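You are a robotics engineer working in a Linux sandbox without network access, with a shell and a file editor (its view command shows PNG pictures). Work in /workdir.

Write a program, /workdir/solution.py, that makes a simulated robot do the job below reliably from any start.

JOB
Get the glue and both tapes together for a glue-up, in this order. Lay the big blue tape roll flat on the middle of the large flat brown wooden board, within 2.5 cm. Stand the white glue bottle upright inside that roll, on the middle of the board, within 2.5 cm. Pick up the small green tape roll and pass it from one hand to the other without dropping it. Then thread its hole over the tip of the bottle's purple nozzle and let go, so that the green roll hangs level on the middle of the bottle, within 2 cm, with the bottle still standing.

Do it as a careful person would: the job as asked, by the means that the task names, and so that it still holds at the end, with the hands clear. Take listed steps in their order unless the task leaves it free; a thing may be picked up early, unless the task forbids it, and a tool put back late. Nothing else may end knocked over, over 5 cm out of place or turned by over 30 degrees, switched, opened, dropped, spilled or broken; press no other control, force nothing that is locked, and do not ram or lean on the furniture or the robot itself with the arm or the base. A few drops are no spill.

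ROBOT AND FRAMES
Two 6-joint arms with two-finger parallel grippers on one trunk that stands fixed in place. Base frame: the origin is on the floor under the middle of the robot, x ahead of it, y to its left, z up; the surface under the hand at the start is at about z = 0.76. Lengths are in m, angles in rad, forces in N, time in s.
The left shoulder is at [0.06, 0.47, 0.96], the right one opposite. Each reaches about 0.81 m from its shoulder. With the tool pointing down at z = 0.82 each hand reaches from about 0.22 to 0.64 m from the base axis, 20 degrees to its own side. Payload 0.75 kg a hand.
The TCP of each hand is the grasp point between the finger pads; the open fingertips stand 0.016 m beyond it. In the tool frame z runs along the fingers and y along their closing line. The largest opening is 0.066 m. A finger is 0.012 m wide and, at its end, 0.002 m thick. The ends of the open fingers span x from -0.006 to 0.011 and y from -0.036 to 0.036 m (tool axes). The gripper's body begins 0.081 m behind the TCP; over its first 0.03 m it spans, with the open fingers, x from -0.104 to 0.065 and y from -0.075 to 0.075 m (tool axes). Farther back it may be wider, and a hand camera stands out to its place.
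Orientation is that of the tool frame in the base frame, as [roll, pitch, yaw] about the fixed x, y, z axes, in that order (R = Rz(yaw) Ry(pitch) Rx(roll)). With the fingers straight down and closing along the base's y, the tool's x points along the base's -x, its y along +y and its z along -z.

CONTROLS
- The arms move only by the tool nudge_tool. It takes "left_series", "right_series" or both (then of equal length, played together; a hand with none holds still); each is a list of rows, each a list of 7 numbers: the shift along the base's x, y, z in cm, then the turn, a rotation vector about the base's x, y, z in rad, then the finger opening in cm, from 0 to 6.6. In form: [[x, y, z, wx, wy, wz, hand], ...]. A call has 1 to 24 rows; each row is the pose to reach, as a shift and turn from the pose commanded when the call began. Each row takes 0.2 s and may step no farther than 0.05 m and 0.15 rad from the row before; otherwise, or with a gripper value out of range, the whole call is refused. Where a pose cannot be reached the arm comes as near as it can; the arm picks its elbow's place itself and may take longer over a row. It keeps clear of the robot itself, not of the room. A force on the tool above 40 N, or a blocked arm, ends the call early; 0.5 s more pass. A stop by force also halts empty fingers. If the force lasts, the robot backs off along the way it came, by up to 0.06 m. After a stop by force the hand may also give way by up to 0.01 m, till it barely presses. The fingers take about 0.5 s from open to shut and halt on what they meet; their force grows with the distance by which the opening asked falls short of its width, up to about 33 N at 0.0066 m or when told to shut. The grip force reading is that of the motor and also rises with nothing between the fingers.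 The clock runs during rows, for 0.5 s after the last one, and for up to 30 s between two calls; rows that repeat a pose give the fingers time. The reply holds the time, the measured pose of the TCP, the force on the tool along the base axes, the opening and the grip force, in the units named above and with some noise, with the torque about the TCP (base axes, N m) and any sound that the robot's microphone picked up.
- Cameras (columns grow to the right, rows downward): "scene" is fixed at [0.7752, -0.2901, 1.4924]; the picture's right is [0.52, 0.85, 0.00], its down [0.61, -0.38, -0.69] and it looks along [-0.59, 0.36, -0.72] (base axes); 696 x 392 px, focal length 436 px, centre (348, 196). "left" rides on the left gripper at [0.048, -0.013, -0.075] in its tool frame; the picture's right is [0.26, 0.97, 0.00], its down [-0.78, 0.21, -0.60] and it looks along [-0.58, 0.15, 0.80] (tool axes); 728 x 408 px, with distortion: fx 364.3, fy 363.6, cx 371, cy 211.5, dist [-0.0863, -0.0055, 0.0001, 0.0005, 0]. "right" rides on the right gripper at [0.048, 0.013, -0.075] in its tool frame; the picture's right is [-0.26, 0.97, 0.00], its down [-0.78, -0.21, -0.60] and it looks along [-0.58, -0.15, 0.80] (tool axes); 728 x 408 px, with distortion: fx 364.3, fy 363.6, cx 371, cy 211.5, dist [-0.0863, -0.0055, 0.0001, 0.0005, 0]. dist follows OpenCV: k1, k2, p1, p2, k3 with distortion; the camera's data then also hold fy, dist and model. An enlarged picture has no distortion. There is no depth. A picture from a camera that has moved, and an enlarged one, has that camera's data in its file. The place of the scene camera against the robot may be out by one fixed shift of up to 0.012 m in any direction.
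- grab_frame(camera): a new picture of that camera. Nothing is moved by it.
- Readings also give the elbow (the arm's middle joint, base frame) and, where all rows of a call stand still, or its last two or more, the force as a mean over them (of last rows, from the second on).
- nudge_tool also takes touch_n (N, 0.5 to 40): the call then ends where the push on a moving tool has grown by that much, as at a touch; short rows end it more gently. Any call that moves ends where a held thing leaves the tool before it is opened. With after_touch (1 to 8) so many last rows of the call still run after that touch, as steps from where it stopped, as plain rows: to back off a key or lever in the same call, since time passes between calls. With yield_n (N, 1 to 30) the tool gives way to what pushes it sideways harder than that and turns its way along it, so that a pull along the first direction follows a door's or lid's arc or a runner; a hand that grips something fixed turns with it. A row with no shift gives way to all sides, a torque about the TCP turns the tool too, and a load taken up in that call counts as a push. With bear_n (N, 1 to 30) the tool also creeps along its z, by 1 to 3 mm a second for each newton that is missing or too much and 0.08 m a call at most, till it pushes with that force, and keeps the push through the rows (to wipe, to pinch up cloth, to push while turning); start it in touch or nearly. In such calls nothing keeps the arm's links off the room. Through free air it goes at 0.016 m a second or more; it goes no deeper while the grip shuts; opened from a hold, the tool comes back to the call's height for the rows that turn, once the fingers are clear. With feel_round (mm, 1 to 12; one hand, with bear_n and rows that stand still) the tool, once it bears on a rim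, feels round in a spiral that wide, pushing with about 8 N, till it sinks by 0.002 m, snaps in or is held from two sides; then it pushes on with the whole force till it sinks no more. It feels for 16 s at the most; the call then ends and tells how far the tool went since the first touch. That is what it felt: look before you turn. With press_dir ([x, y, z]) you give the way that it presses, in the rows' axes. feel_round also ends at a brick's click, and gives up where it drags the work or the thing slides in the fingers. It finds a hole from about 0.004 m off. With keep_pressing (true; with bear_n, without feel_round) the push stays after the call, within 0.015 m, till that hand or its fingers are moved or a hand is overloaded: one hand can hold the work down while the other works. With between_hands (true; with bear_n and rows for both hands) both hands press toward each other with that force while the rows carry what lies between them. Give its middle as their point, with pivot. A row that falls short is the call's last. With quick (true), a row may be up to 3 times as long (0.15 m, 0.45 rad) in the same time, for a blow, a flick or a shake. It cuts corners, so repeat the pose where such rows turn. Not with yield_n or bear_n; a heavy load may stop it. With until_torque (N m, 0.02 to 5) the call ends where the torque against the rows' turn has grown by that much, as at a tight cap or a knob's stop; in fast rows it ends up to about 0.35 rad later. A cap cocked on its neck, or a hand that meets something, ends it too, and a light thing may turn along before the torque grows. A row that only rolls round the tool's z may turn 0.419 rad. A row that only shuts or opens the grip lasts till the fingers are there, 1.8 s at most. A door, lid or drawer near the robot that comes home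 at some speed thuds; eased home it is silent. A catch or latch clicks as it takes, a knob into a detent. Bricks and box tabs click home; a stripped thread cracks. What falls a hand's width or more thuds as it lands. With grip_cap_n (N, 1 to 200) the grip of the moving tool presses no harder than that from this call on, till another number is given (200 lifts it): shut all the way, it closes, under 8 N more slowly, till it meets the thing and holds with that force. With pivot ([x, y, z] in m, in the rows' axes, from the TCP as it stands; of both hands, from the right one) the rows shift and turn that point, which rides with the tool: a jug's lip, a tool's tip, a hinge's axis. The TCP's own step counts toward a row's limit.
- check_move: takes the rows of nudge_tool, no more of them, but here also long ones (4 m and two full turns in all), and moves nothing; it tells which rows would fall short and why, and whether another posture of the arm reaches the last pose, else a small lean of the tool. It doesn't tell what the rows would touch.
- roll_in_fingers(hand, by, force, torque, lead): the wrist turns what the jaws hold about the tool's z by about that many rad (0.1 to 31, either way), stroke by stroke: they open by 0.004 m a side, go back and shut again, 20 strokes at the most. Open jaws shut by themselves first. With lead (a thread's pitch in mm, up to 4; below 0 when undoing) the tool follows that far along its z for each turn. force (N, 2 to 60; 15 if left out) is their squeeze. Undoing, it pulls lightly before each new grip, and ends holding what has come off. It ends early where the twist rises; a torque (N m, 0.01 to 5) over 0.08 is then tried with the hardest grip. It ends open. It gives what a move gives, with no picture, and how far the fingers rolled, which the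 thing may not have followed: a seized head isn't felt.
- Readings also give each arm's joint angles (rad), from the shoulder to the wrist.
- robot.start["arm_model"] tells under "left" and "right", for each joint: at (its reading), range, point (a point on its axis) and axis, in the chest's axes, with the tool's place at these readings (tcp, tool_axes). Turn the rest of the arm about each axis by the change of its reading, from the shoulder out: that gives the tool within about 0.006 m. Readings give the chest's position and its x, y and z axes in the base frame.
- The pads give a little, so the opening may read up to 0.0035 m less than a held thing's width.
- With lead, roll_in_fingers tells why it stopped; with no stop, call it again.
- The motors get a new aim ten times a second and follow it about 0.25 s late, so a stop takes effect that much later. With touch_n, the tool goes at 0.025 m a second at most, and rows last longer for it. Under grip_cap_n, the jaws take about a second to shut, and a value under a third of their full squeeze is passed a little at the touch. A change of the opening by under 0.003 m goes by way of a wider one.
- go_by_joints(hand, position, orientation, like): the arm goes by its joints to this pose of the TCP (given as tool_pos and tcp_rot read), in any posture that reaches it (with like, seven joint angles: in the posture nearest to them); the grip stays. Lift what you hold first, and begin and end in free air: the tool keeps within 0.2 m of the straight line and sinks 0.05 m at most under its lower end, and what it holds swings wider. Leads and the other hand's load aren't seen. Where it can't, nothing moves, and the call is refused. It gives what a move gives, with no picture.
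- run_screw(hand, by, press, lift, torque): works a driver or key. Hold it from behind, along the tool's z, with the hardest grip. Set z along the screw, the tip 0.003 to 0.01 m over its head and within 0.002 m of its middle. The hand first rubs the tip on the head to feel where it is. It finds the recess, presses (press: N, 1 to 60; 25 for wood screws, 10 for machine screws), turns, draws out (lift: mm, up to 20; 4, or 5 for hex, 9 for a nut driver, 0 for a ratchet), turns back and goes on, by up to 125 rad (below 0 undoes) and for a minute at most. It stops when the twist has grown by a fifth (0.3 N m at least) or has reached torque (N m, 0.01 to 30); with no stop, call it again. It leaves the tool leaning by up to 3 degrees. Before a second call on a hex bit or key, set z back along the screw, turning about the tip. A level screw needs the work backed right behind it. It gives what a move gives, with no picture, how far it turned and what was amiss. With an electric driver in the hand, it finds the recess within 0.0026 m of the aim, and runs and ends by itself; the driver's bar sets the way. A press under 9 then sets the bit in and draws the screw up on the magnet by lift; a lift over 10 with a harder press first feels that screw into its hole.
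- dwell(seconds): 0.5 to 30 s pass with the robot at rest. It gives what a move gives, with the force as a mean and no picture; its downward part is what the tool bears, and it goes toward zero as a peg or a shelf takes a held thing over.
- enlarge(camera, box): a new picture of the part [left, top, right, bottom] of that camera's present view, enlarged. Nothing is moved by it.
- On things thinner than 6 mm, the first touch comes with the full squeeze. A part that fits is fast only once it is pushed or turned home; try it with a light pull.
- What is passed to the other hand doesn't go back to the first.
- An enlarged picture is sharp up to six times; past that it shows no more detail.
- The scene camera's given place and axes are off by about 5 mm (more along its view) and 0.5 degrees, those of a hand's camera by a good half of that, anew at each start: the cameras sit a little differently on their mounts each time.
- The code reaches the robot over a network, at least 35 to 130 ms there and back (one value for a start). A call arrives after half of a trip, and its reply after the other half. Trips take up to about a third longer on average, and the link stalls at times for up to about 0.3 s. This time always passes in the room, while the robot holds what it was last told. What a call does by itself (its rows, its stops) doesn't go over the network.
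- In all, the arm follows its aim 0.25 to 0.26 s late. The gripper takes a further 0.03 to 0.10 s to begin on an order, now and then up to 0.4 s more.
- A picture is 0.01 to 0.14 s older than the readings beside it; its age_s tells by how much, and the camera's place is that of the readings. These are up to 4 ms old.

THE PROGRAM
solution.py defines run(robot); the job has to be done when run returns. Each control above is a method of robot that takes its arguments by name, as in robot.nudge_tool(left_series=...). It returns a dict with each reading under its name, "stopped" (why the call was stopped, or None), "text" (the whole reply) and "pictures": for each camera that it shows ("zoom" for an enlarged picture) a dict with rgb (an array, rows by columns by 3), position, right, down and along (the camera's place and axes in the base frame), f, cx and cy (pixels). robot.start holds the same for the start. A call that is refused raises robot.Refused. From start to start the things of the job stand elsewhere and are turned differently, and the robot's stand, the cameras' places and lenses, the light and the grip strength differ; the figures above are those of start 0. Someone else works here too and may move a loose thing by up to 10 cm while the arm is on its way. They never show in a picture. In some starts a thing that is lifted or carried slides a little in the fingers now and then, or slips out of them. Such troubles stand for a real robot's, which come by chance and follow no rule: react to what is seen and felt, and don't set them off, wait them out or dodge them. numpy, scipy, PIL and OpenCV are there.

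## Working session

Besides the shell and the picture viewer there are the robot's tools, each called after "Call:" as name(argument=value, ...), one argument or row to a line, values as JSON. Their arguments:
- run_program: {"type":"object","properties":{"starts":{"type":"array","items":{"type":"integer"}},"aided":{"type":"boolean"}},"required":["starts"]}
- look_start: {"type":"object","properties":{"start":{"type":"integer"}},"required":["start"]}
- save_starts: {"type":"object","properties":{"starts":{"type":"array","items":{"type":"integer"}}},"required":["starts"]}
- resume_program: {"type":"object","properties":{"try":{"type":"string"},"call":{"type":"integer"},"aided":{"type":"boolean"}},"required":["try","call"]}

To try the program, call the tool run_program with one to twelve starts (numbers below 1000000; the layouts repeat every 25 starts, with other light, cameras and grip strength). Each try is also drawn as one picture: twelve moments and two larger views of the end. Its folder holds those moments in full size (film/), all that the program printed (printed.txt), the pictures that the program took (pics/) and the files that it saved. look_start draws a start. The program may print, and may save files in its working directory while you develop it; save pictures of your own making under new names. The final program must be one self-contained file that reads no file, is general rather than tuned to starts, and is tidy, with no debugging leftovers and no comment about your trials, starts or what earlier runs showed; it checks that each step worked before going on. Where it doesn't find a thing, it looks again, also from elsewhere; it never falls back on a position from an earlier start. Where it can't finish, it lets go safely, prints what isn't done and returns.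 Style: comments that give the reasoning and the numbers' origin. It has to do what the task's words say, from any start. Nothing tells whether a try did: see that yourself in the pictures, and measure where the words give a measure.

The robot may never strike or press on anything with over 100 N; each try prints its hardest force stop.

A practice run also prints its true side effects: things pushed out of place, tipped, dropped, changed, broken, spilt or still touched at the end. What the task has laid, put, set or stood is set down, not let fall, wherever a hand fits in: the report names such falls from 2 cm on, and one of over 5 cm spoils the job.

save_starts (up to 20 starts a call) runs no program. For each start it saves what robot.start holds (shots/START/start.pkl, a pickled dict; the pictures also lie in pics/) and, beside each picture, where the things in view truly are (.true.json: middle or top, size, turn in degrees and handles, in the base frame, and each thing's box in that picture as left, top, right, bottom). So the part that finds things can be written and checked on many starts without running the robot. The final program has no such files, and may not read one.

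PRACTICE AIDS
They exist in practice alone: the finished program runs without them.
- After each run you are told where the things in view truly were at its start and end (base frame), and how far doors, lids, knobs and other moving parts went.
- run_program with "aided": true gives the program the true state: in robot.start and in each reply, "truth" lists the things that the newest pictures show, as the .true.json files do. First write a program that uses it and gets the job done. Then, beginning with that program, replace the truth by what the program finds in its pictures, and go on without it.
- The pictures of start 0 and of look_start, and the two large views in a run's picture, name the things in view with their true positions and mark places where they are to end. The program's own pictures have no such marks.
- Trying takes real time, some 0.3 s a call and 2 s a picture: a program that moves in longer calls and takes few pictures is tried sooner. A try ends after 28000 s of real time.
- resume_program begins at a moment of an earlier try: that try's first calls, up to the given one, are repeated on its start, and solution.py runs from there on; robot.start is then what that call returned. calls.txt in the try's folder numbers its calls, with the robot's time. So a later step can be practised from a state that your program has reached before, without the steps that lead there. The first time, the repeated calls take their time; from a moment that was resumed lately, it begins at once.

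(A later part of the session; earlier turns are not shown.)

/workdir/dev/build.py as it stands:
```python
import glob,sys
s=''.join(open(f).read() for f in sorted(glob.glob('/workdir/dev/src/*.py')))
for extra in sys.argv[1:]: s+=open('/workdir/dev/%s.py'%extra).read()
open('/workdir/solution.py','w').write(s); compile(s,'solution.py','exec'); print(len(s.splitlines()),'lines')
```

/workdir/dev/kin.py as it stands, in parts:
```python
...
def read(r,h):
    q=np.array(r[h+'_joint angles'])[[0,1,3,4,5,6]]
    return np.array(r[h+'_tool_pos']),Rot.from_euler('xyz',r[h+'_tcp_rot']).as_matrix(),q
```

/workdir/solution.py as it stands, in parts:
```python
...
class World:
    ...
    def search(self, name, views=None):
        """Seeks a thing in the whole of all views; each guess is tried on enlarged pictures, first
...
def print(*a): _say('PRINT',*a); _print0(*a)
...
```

```bash
cd /workdir && cat dev/src/g_job.py
```

```text
# ---------------------------------------------------------------------------------------------
# The job. Each round looks at how things stand and does the first step that is not done, so a
# thing that was moved, slid or fell is dealt with like any other state.
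# ---------------------------------------------------------------------------------------------

ROUNDS = 16             # the job takes four; the rest are for troubles
STEPS = {"blue": "the blue roll does not lie flat on the middle of the board",
         "bottle": "the glue bottle does not stand inside the blue roll",
         "green": "the green roll does not hang level on the bottle"}
# Heights over the goal at which a thing is lined up anew, and how closely (m). The first is clear
# of what it goes on or in; the bottle has 5 mm of play in the blue roll, the cap 3 mm in the green.
DESCENTS = {"blue": ((0.05, 0.005), (0.01, 0.004)),
            "bottle": ((0.05, 0.004), (0.032, 0.002), (0.01, 0.003)),
            "green": ((OVER_NOZZLE, 0.003), (0.036, 0.0012), (0.012, 0.002), (0.004, 0.0015))}
# How far to its arm's side a thing is put down on the robot's own plate, which is flat and free.
# Both arms reach the middle; the other two spots leave room beside it.
PARKING = {"green": 0.0, "blue": 0.13, "bottle": 0.24}


def parking(arm, name):
    return np.array([0.05, -SIDE[arm.hand] * PARKING[name], PLATE_Z])


def any_way(thing, tool):
    """For a thing that may face any way at its goal."""
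    return 0.0


def underhand(tool):
    """Whether the fingers close up and down, so that one of them is under what they hold."""
    return abs(tool[2, 1]) > 0.7


class Job:
    def __init__(self, robot):
        self.world = World(robot)
        self.arms, self.planner = self.world.arms, Planner(self.world)
        self.receiver = None                # the arm to which the green roll has been passed

    def at(self, name):
        self.world.sync()
        if name in self.world.lost:
            raise Trouble(f"the {LABELS[name]} is not found")
        return self.world.poses[name]

    def site(self, name, height=0.0):
        """Where a thing's underside is to go, or the point at a height over that."""
        if name == "green":
            return to_world(self.at("bottle"), UP * (GREEN_SEAT + height))
        top = to_world(self.at("board"), UP * Board.height) + UP * height
        return top if name == "blue" else np.r_[self.at("blue")[:2, 3], top[2]]

    def done(self, name):
        """Whether a step holds: within 2 cm (the job allows 2.5, or 2 for the green roll) and 4.5 degrees."""
        if name in self.world.held or self.world.lost & {name, "board", "bottle" if name == "green" else "blue"}:
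            return False
        T = self.at(name)
        miss = T[:3, 3] - self.site("green" if name == "green" else "blue")
        return (norm(miss[:2]) < (0.01 if name == "green" else 0.02) and abs(miss[2]) < 0.008 and lean(T) < 4.5 * DEG
                and norm((T[:3, 3] - self.site(name))[:2]) < 0.02 and (name != "green" or self.receiver is not None))

    # ----- Moves -----

    def travel(self, arm, goals):
        """Brings an arm, with its load, to the first of the postures to which there is a clear way."""
        self.world.sync()
        arm.sweep(self.planner.way(arm, goals), 0.15 if self.world.load(arm.hand) else 0.22)
        if arm.width > OPEN - 0.001:
            self.world.calibrate_mount(arm.hand)

    def watch(self, arm, site, busy):
        """Puts an idle arm out of the other's way, to serve as a third camera."""
        if arm.grip < OPEN and not self.world.load(arm.hand):
            arm.fingers(OPEN)
        self.travel(arm, self.planner.perches(arm, site, busy))

    def line_up(self, arm, goal, names, across, height):
        """Moves the tool to goal(), looks, and corrects until it is there within the two tolerances."""
        tolerance = spreads(across, height)[:3]
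        for _ in range(4):
            z = arm.tool()[2, 3]
            arm.glide(goal())
            sunk = z - arm.tool()[2, 3]
            self.world.look(*names)
            miss = move_between(arm.tool(), goal())
            if norm(miss[:3]) > 0.025:
                raise Trouble("something has moved")
            if norm(miss[:3] / tolerance) < 1 and norm(miss[3:]) < 2 * DEG:
                return
            if miss[2] < -0.003 and abs(sunk) < 0.0007:     # it bears on something; more would only press
                arm.glide(shifted(arm.tool(), UP * 0.002))
                break
        if norm(miss[:3] / (tolerance + 0.003)) > 1:
            raise Trouble(f"the {arm.hand} hand does not get to its place")

    def back_off(self, arm):
        """Takes a hand out of close quarters: up with a load or from above, else along its fingers."""
        T, loaded = arm.tool(), bool(self.world.load(arm.hand))
        near = shifted(T, 0.04 * (UP if loaded or T[2, 2] < -0.65 else -T[:3, 2]))
        far = shifted(near, 0.05 * (UP if loaded else -T[:3, 2]))
        path = arm.line(arm.q, near, far, step=0.01) or arm.line(arm.q, near, step=0.01)
        if path:
            arm.follow(path, 0.05)

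    # ----- Taking and putting -----

    def take(self, arm, name, grasp, start):
        """Goes to the first station of a grasp, closes in on the thing and grips it."""
        planned = self.at(name)
        if arm.grip < OPEN:
            arm.fingers(OPEN)
        self.travel(arm, [start])
        self.world.look(name, afresh=True)
        if norm((self.at(name) - planned)[:3, 3]) > 0.035:
            raise Trouble(f"the {LABELS[name]} has been moved")
        # The thing may have been turned too; the hand keeps to the side that it has come from.
        grasp = grasp.turned(heading(self.at(name)[:3, :2].T @ planned[:3, 0]))
        self.line_up(arm, lambda: grasp.stations(self.at(name))[1], [name], grasp.play, grasp.play)
        if grasp.opening < OPEN:
            arm.fingers(grasp.opening)
        self.line_up(arm, lambda: grasp.stations(self.at(name))[2], [name], 0.003, 0.003)
        arm.fingers(0)
        self.world.sync()
        # The pads give up to 3.5 mm, and flat pads bridge the curve of a roll's hole.
        if not -0.005 < arm.width - grasp.width < 0.006:
            raise Trouble(f"the fingers did not close on the {LABELS[name]}")
        self.world.loosen(name, spreads(0.003, 0.002, 3, 5))
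        self.world.held[name] = arm.hand

    def fetch(self, arm, name, grasp, start, end, site):
        """Picks a thing up, with the other arm watching the site that it will go to."""
        self.watch(self.arms[OTHER[arm.hand]], site, [arm.q] + start + end)
        self.take(arm, name, grasp, start[0])
        # A bottle that lay on its side swings down from its cap, and needs its length in height.
        hangs = norm(grasp.tool[:3, 3]) + 0.015 if lean(self.at(name)) > 45 * DEG else 0.0
        arm.glide(shifted(arm.tool(), UP * max(OVER_NOZZLE if underhand(arm.tool()) else 0.055, hangs)))
        self.world.look(name)

    def carry(self, arm, name, foot, site, hover, awkward):
        """Brings a thing over a site. `foot` is the frame on the thing that is to come level on it.
        Gives the tool's goal as a function of where the foot shall be."""
        def goal(point):
            T = self.at(name) @ foot
            return pose(point, levelled(T)[:3, :3]) @ inverse(T) @ arm.tool()

        def cost(option):
            tool = arm.tool(option[1][-1])
            return option[0] + 0.3 * np.abs(option[1][0] - arm.q).sum() + awkward(tool @ inverse(grip), tool)

        grip = inverse(self.at(name) @ foot) @ arm.tool()
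        self.travel(arm, [chain[0] for _, chain in sorted(self.planner.placings(arm, name, grip, site, hover), key=cost)[:12]])
        return goal

    def set_down(self, arm, name, around, awkward):
        """Carries a thing to its site on or in `around`, lowers it in stages and lets go."""
        self.world.look(afresh=True)
        planned = self.site(name)
        goal = self.carry(arm, name, np.eye(4), planned, DESCENTS[name][0][0], awkward)
        self.world.look(name, around, afresh=True)
        if norm(self.site(name) - planned) > 0.03:
            raise Trouble(f"the {LABELS[around]} has been moved")
        for height, tolerance in DESCENTS[name]:
            self.line_up(arm, lambda: goal(self.site(name, height)), [name, around], tolerance, 0.004)
        for depth in (0.001, 0.002):        # a little too low, so that it bears for sure, and lightly
            arm.glide(goal(self.site(name, -depth)), speed=0.02)
            self.world.look(name, around)
            gap = self.at(name)[2, 3] - self.site(name)[2]
            if gap < 0.0006:
                break
        if gap > 0.005:
            raise Trouble(f"the {LABELS[name]} does not go all the way down")
        self.let_go(arm, name)
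        self.world.look(name, around)

    def park(self, arm, name):
        """Puts a thing down on the robot's plate. This must work even if it cannot be seen."""
        spot, foot, grip = parking(arm, name), np.eye(4), inverse(self.at(name)) @ arm.tool()
        if underhand(grip):                 # slanted by 40 degrees, its far edge touches before the hand does
            foot = pose(grip[:3, 2] * SHAPES[name].radius, rot(40 * DEG * np.cross(grip[:3, 2], UP)))
        goal = self.carry(arm, name, foot, spot, 0.05, any_way)
        for height in (0.03, 0.01, -0.002):
            with suppress(Trouble):
                self.world.look(name)
            arm.glide(goal(spot + UP * height), speed=0.03)
        self.let_go(arm, name)

    def let_go(self, arm, name):
        self.world.sync()
        arm.fingers(arm.width + (0.014 if underhand(arm.tool()) else 0.022))
        self.world.held.pop(name, None)
        self.world.loosen(name, spreads(0.003, 0.003, 4, 5))
        self.back_off(arm)

    # ----- The steps -----

    def stack(self, name, grasps, around, awkward=any_way):
        for other in set(self.world.held) - {name}:
            self.park(self.arms[self.world.held[other]], other)
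        if name not in self.world.held:
            self.at(name)
            arm, *plan = self.planner.transfer(name, list(grasps), self.site(name), DESCENTS[name][0][0],
                                               self.arms.values(), awkward)
            self.fetch(arm, name, *plan, self.site(name, 0.03))
        arm = self.arms[self.world.held[name]]
        if lean(self.at(name)) > 15 * DEG:  # not the grip that was planned: stand it up, and take it anew
            self.park(arm, name)
        else:
            self.set_down(arm, name, around, awkward)

    def lay_blue(self):
        self.stack("blue", wall_grasps(SHAPES["blue"]), "board")

    def stand_bottle(self):
        """The bottle is stood with a broad face toward the hand that will bring the green roll."""
        seat, ways = self.site("bottle", GREEN_SEAT), []
        with suppress(Trouble):
            self.at("green")
            ways = self.planner.threadings(self.receiver or self.planner.passing(seat)[-1], seat)[:24]
        self.stack("bottle", cap_grasps(SHAPES["bottle"]), "blue",
                   lambda bottle, _: min([cost + askew(bottle, tool) for cost, tool in ways], default=0))

    def hang_green(self):
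        if "green" not in self.world.held:
            self.pick_green()
        arm = self.arms[self.world.held["green"]]
        other = self.arms[OTHER[arm.hand]]
        if self.receiver is None:
            mine, theirs = (min([cost for cost, _ in self.planner.threadings(a, self.site("green"))], default=np.inf)
                            for a in (arm, other))
            if theirs <= mine + RELAY_COST:
                self.hand_over(arm, other)
                arm = other
        # A hand that still has a finger in the hole lays the roll where it can be taken in a better way.
        pads = to_world(arm.tool(), np.outer((-0.5, 0.5), (0, arm.width, 0)))
        if norm(to_local(self.at("green"), pads)[:, :2]).min() < SHAPES["green"].wall:
            self.watch(other, parking(arm, "green"), [arm.q])
            self.park(arm, "green")
        else:
            self.thread(arm)

    def pick_green(self):
        """Once passed, the roll stays with the receiver: if it hangs askew or has slipped out, that
        hand takes it again, if it can with a grasp that leaves the hole free."""
        roll, place, seat, end = SHAPES["green"], self.at("green")[:3, 3], self.site("green"), []
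        if self.receiver is None:
            arm, grasp, start, _ = self.planner.passing(seat)
        else:
            try:
                arm, grasp, start, end = self.planner.transfer(
                    "green", [*face_grasps(roll, 0.005), *rim_grasps(roll)], seat, OVER_NOZZLE, [self.receiver],
                    lambda _, tool: askew(self.at("bottle"), tool))
            except Trouble:
                spot = parking(self.receiver, "green")
                if norm(place - seat) < 0.06 or norm(place - spot) < 0.04:
                    raise
                arm, grasp, start, end = self.planner.transfer(
                    "green", list(wall_grasps(roll)), spot, 0.05, [self.receiver], any_way)
        self.fetch(arm, "green", grasp, start, end, place)

    def hand_over(self, giver, taker):
        offer, chain, grasp = self.planner.meeting(giver, taker, self.site("green"))
        self.travel(giver, [offer])
        self.world.look("green")
        start = min(taker.postures(grasp.stations(self.at("green"))[0]) or chain[:1], key=lambda q: np.abs(q - chain[0]).sum())
        self.take(taker, "green", grasp, start)
        self.receiver = taker
        giver.fingers(giver.width + 0.014)
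        self.back_off(giver)
        self.world.look("green")

    def thread(self, arm):
        """The roll comes to rest on the two narrow sides of the bottle's shoulder, and can rock
        between them. It stays level if it is centred and bears there before the fingers open."""
        def awkward(_, tool):
            return askew(self.at("bottle"), tool)

        seat = self.site("green")
        placings = self.planner.placings(arm, "green", inverse(self.at("green")) @ arm.tool(), seat, OVER_NOZZLE)
        placings.sort(key=lambda option: option[0] + awkward(None, arm.tool(option[1][-1])))
        self.watch(self.arms[OTHER[arm.hand]], seat, [arm.q] + [q for _, chain in placings[:2] for q in chain])
        self.set_down(arm, "green", "bottle", awkward)

    # ----- The rounds -----

    def survey(self):
        """Looks at everything. What is not found is sought from other places, around where it
        was last or where the others are, or else where the scene camera points."""
        world = self.world
        if world.things():
            world.look(afresh=True)
        if world.search_lost():
            return
        eye, along = world.poses["scene"][:3, 3], world.poses["scene"][:3, 2]
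        known = [name for name in SHAPES if name in world.lost and name in world.poses] or world.things()
        places = [world.poses[name][:3, 3] for name in known] or [eye + along * (BENCH_Z - eye[2]) / along[2]]
        middle = np.r_[np.mean(places, 0)[:2], BENCH_Z]
        for site in [middle, *(middle + oval(0.22, 0.22, 0, count=4))]:
            for arm in self.arms.values():
                with suppress(Trouble):
                    self.watch(arm, site, [self.arms[OTHER[arm.hand]].q])
            if world.search_lost():
                return

    def recover(self):
        """Lets things settle, and takes the hands out of close quarters, an empty one first."""
        for arm in self.arms.values():
            with suppress(Trouble):
                arm.call(self.world.robot.dwell, arm.aim, seconds=1.0)
        self.world.note_drops()
        for arm in sorted(self.arms.values(), key=lambda arm: len(self.world.load(arm.hand))):
            with suppress(Trouble):
                if arm.grip == 0 and not self.world.load(arm.hand):
                    arm.fingers(arm.width + 0.01)
                if self.planner.gap(arm, arm.q) < 0.025:
                    self.back_off(arm)

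    def empty_hands(self):
        for name, hand in list(self.world.held.items()):
            try:
                self.park(self.arms[hand], name)
            except Trouble as trouble:
                print(f"The {LABELS[name]} could not be put down: {trouble}.")
                self.recover()

    def run(self):
        steps = {"blue": self.lay_blue, "bottle": self.stand_bottle, "green": self.hang_green}
        troubles = []
        for hand, arm in self.arms.items():
            if arm.width < OPEN - 0.001:
                arm.fingers(OPEN)
            self.world.calibrate_mount(hand)
        for _ in range(ROUNDS):
            try:
                self.survey()
                left = [step for name, step in steps.items() if not self.done(name)]
                if not left:
                    break
                left[0]()
            except Trouble as trouble:
                print(f"Trouble: {trouble}.")
                troubles.append(str(trouble))
                self.recover()
                if troubles[-5:] == [str(trouble)] * 5:     # more of the same would not help
                    break
                if troubles[-3:] == [str(trouble)] * 3:     # a new grip may get round it
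                    self.empty_hands()
        self.empty_hands()
        undone = [text for name, text in STEPS.items() if not self.done(name)]
        print("Not done: " + "; ".join(undone) + "." if undone else "The job is done.")


def run(robot):
    Job(robot).run()
```

```bash
cd /workdir && python3 dev/build.py && (python3 -m pyflakes solution.py 2>&1 | head; python3 - <<'E'
import ast,re,collections
s=open('solution.py').read()
t=ast.parse(s)
defs=[]
for n in ast.walk(t):
    if isinstance(n,(ast.FunctionDef,ast.ClassDef)): defs.append(n.name)
for n in t.body:
    if isinstance(n,ast.Assign):
        for tg in n.targets:
            for m in ast.walk(tg):
                if isinstance(m,ast.Name): defs.append(m.id)
for n in ast.walk(t):
    if isinstance(n,ast.ClassDef):
        for b in n.body:
            if isinstance(b,ast.Assign):
                for tg in b.targets:
                    for m in ast.walk(tg):
                        if isinstance(m,ast.Name): defs.append(m.id)
use=collections.Counter()
for n in ast.walk(t):
    if isinstance(n,ast.Name) and isinstance(n.ctx,ast.Load): use[n.id]+=1
    if isinstance(n,ast.Attribute) and isinstance(n.ctx,ast.Load): use[n.attr]+=1
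print('unused defs',[d for d in defs if not use[d] and not d.startswith('__')])
# attributes stored but never loaded
st={n.attr for n in ast.walk(t) if isinstance(n,ast.Attribute) and isinstance(n.ctx,ast.Store)}
print('unused attrs',[a for a in st if not use[a]])
# locals/params unused
for f in ast.walk(t):
    if isinstance(f,ast.FunctionDef):
        stores={n.id for n in ast.walk(f) if isinstance(n,ast.Name) and isinstance(n.ctx,ast.Store)}|{a.arg for a in f.args.args}
        loads={n.id for n in ast.walk(f) if isinstance(n,ast.Name) and isinstance(n.ctx,ast.Load)}
        u=stores-loads-{'_','self'}
        if u: print('unused in',f.name,u)
L=s.splitlines()
print('max',max(map(len,L)),'>120:',sum(len(l)>120 for l in L))
for i,l in enumerate(L,1):
    if len(l)>120: print(i,len(l),l.strip()[:150])
print([l for l in L if re.search(r'start \d|trial|run \d|debug|truth|open\(',l)])
E
) ; cat dev/ed.py
```

```text
1694 lines
python3.13: No module named pyflakes
unused defs ['ray']
unused attrs []
unused in any_way {'thing', 'tool'}
max 138 >120: 31
263 122 self.maps[name, scale] = cv2.resize(self.colour(name), None, fx=scale, fy=scale, interpolation=cv2.INTER_AREA)
369 130 drop = np.where(fade[:, None] > 0, 4 * norm(rgb[:, 6:-2] - rgb[:, 2:-6]) * (np.maximum(inner, deeper) - outer), inner - outer)
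577 124 down = [-2.7, -15.2 - 91.6 * upper - 42.9 * fore - 16.1 * tool, -0.4 - 47.9 * fore - 5.4 * tool, -4, -3 - 17 * tool, -4]
586 122 return outside(np.maximum(-back, back - 0.1), np.maximum(-out, 0.82 * (out - np.minimum(0.003 + 0.7 * grown, 0.036))),
657 124 near = [q for q in self.postures(moved(start, share * move)) if np.abs(q - path[-1]).max() < 0.3 + 5 * step]
668 121 return np.vstack([np.c_[to_world(self.tool(q), hand[:, :3]), hand[:, 3]], np.c_[rods, np.full(len(rods), 0.04)]])
704 122 way = np.cumsum([0] + [max(norm(m[:3]), 0.2 * norm(m[3:]), 0.15 * np.abs(step).max(), 1e-6) for m, step in moves])
719 122 self.bias = np.clip(self.bias + miss * np.abs(sense) * np.where([sense < 0, sense > 0], 0.5, 0.25), -0.015, 0.015)
877 126 it); None if they are out of its sight, or too far from a hand. Enlarged pictures are sharp and free of distortion."""
886 126 pixels = [lens["cx"], lens["cy"]] + lens["f"] * plane * (1 + lens.get("dist", [0])[0] * norm(plane)[:, None] ** 2)
901 136 points.append(to_world(self.poses[name], np.array(list(itertools.product((-r, r), (-r, r), (-0.01, shape.height + 0.01))))))
966 123 if any(possible > max(40, 2.2 * found) and clear(support, name) and hand in (view.carrier, self.held.get(name))
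1004 121 swings = {angle: hand @ pose(axes=rot_y(angle)) @ inverse(hand) @ T for angle in np.arange(-4, 5) * 22 * DEG}
1005 121 yield from ((swings[angle], False) for angle in sorted(swings, key=lambda a: abs(a) + 0.5 * lean(swings[a])))
1015 124 yield from ((bottle @ turn @ pose((0.008, 0, 0.157), rot_y(35 * DEG)), False) for turn in stances(6, 2 * np.pi))
1032 132 levels = [BENCH_Z, PLATE_Z] + [self.poses[other][2, 3] + SHAPES[other].height for other in BASES[name] & set(self.things())]
1049 130 if level > BENCH_Z and max(self.floor(name, cell + step) for step in oval(0.03, 0.03, 0, count=6)[:, :2]) < level:
1051 138 shift, score = match(view, {**self.poses, name: shifted(stance, np.r_[cell, level])}, name, 0.035 * view.f / depth, 0.003)
1223 122 for (first, chain, turned), (second, taker) in itertools.product(self.picks(giver, "green", grasp)[:1], ends):
1238 128 plans += [(first + second + 0.3 * np.abs(start[-1] - end[0]).sum() + awkward(tool @ inverse(turned.tool), tool),
1260 122 for first, last in ((0, 0), (0.25, 0), (0, 0.25), (0.25, 0.25), (0.6, 0.25), (0.25, 0.6), (0.6, 0.6), (1.0, 1.0)):
1269 126 load, others, balls, T = world.load(arm.hand), other.balls(other.q, other.width), arm.balls(q, arm.width), arm.tool(q)
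1274 126 gaps += [points[:, 2].min() - CLUTTER_Z + 0.02, stand_distance(points).min(), ball_distance(points, others).min()]
1275 133 gaps += [SHAPES[thing].distance(to_local(world.poses[thing], points)).min() for thing in world.things() if thing != name]
1286 125 room = min(self.gap(arm, q) + max(0.03 - 0.5 * norm(arm.tool(q)[:3, 3] - ends).min(), 0) for q in dense(way))
1322 122 grasps = [(grasp, sorted([(cost + askew(self.world.poses["bottle"], taker.tool(chain[-1])), chain) for cost, chain
1323 130 in self.placings(taker, "green", grasp.tool, site, OVER_NOZZLE)], key=lambda option: option[0]))
1334 123 cost = (first + second + placings[0][0] + 5 * distance + 10 * rise + (max(0.012 - gap, 0) / 0.003) ** 2
1335 121 + (max(0.05 - body_gap, 0) / 0.012) ** 2 + 0.3 * np.abs(chain[-1] - placings[0][1][0]).sum())
1492 127 self.travel(arm, [chain[0] for _, chain in sorted(self.planner.placings(arm, name, grip, site, hover), key=cost)[:12]])
1605 127 start = min(taker.postures(grasp.stations(self.at("green"))[0]) or chain[:1], key=lambda q: np.abs(q - chain[0]).sum())
[]
def sub(f,a,b):
    p='/workdir/dev/src/'+f; s=open(p).read(); assert s.count(a)==1,(f,s.count(a),a); open(p,'w').write(s.replace(a,b))
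def between(f,a,b,new):
    "replaces from marker a up to (not including) marker b; b None = end"
    p='/workdir/dev/src/'+f; s=open(p).read(); assert s.count(a)==1,(f,s.count(a),a); i=s.index(a); j=len(s) if b is None else s.index(b,i); open(p,'w').write(s[:i]+new+s[j:])
```

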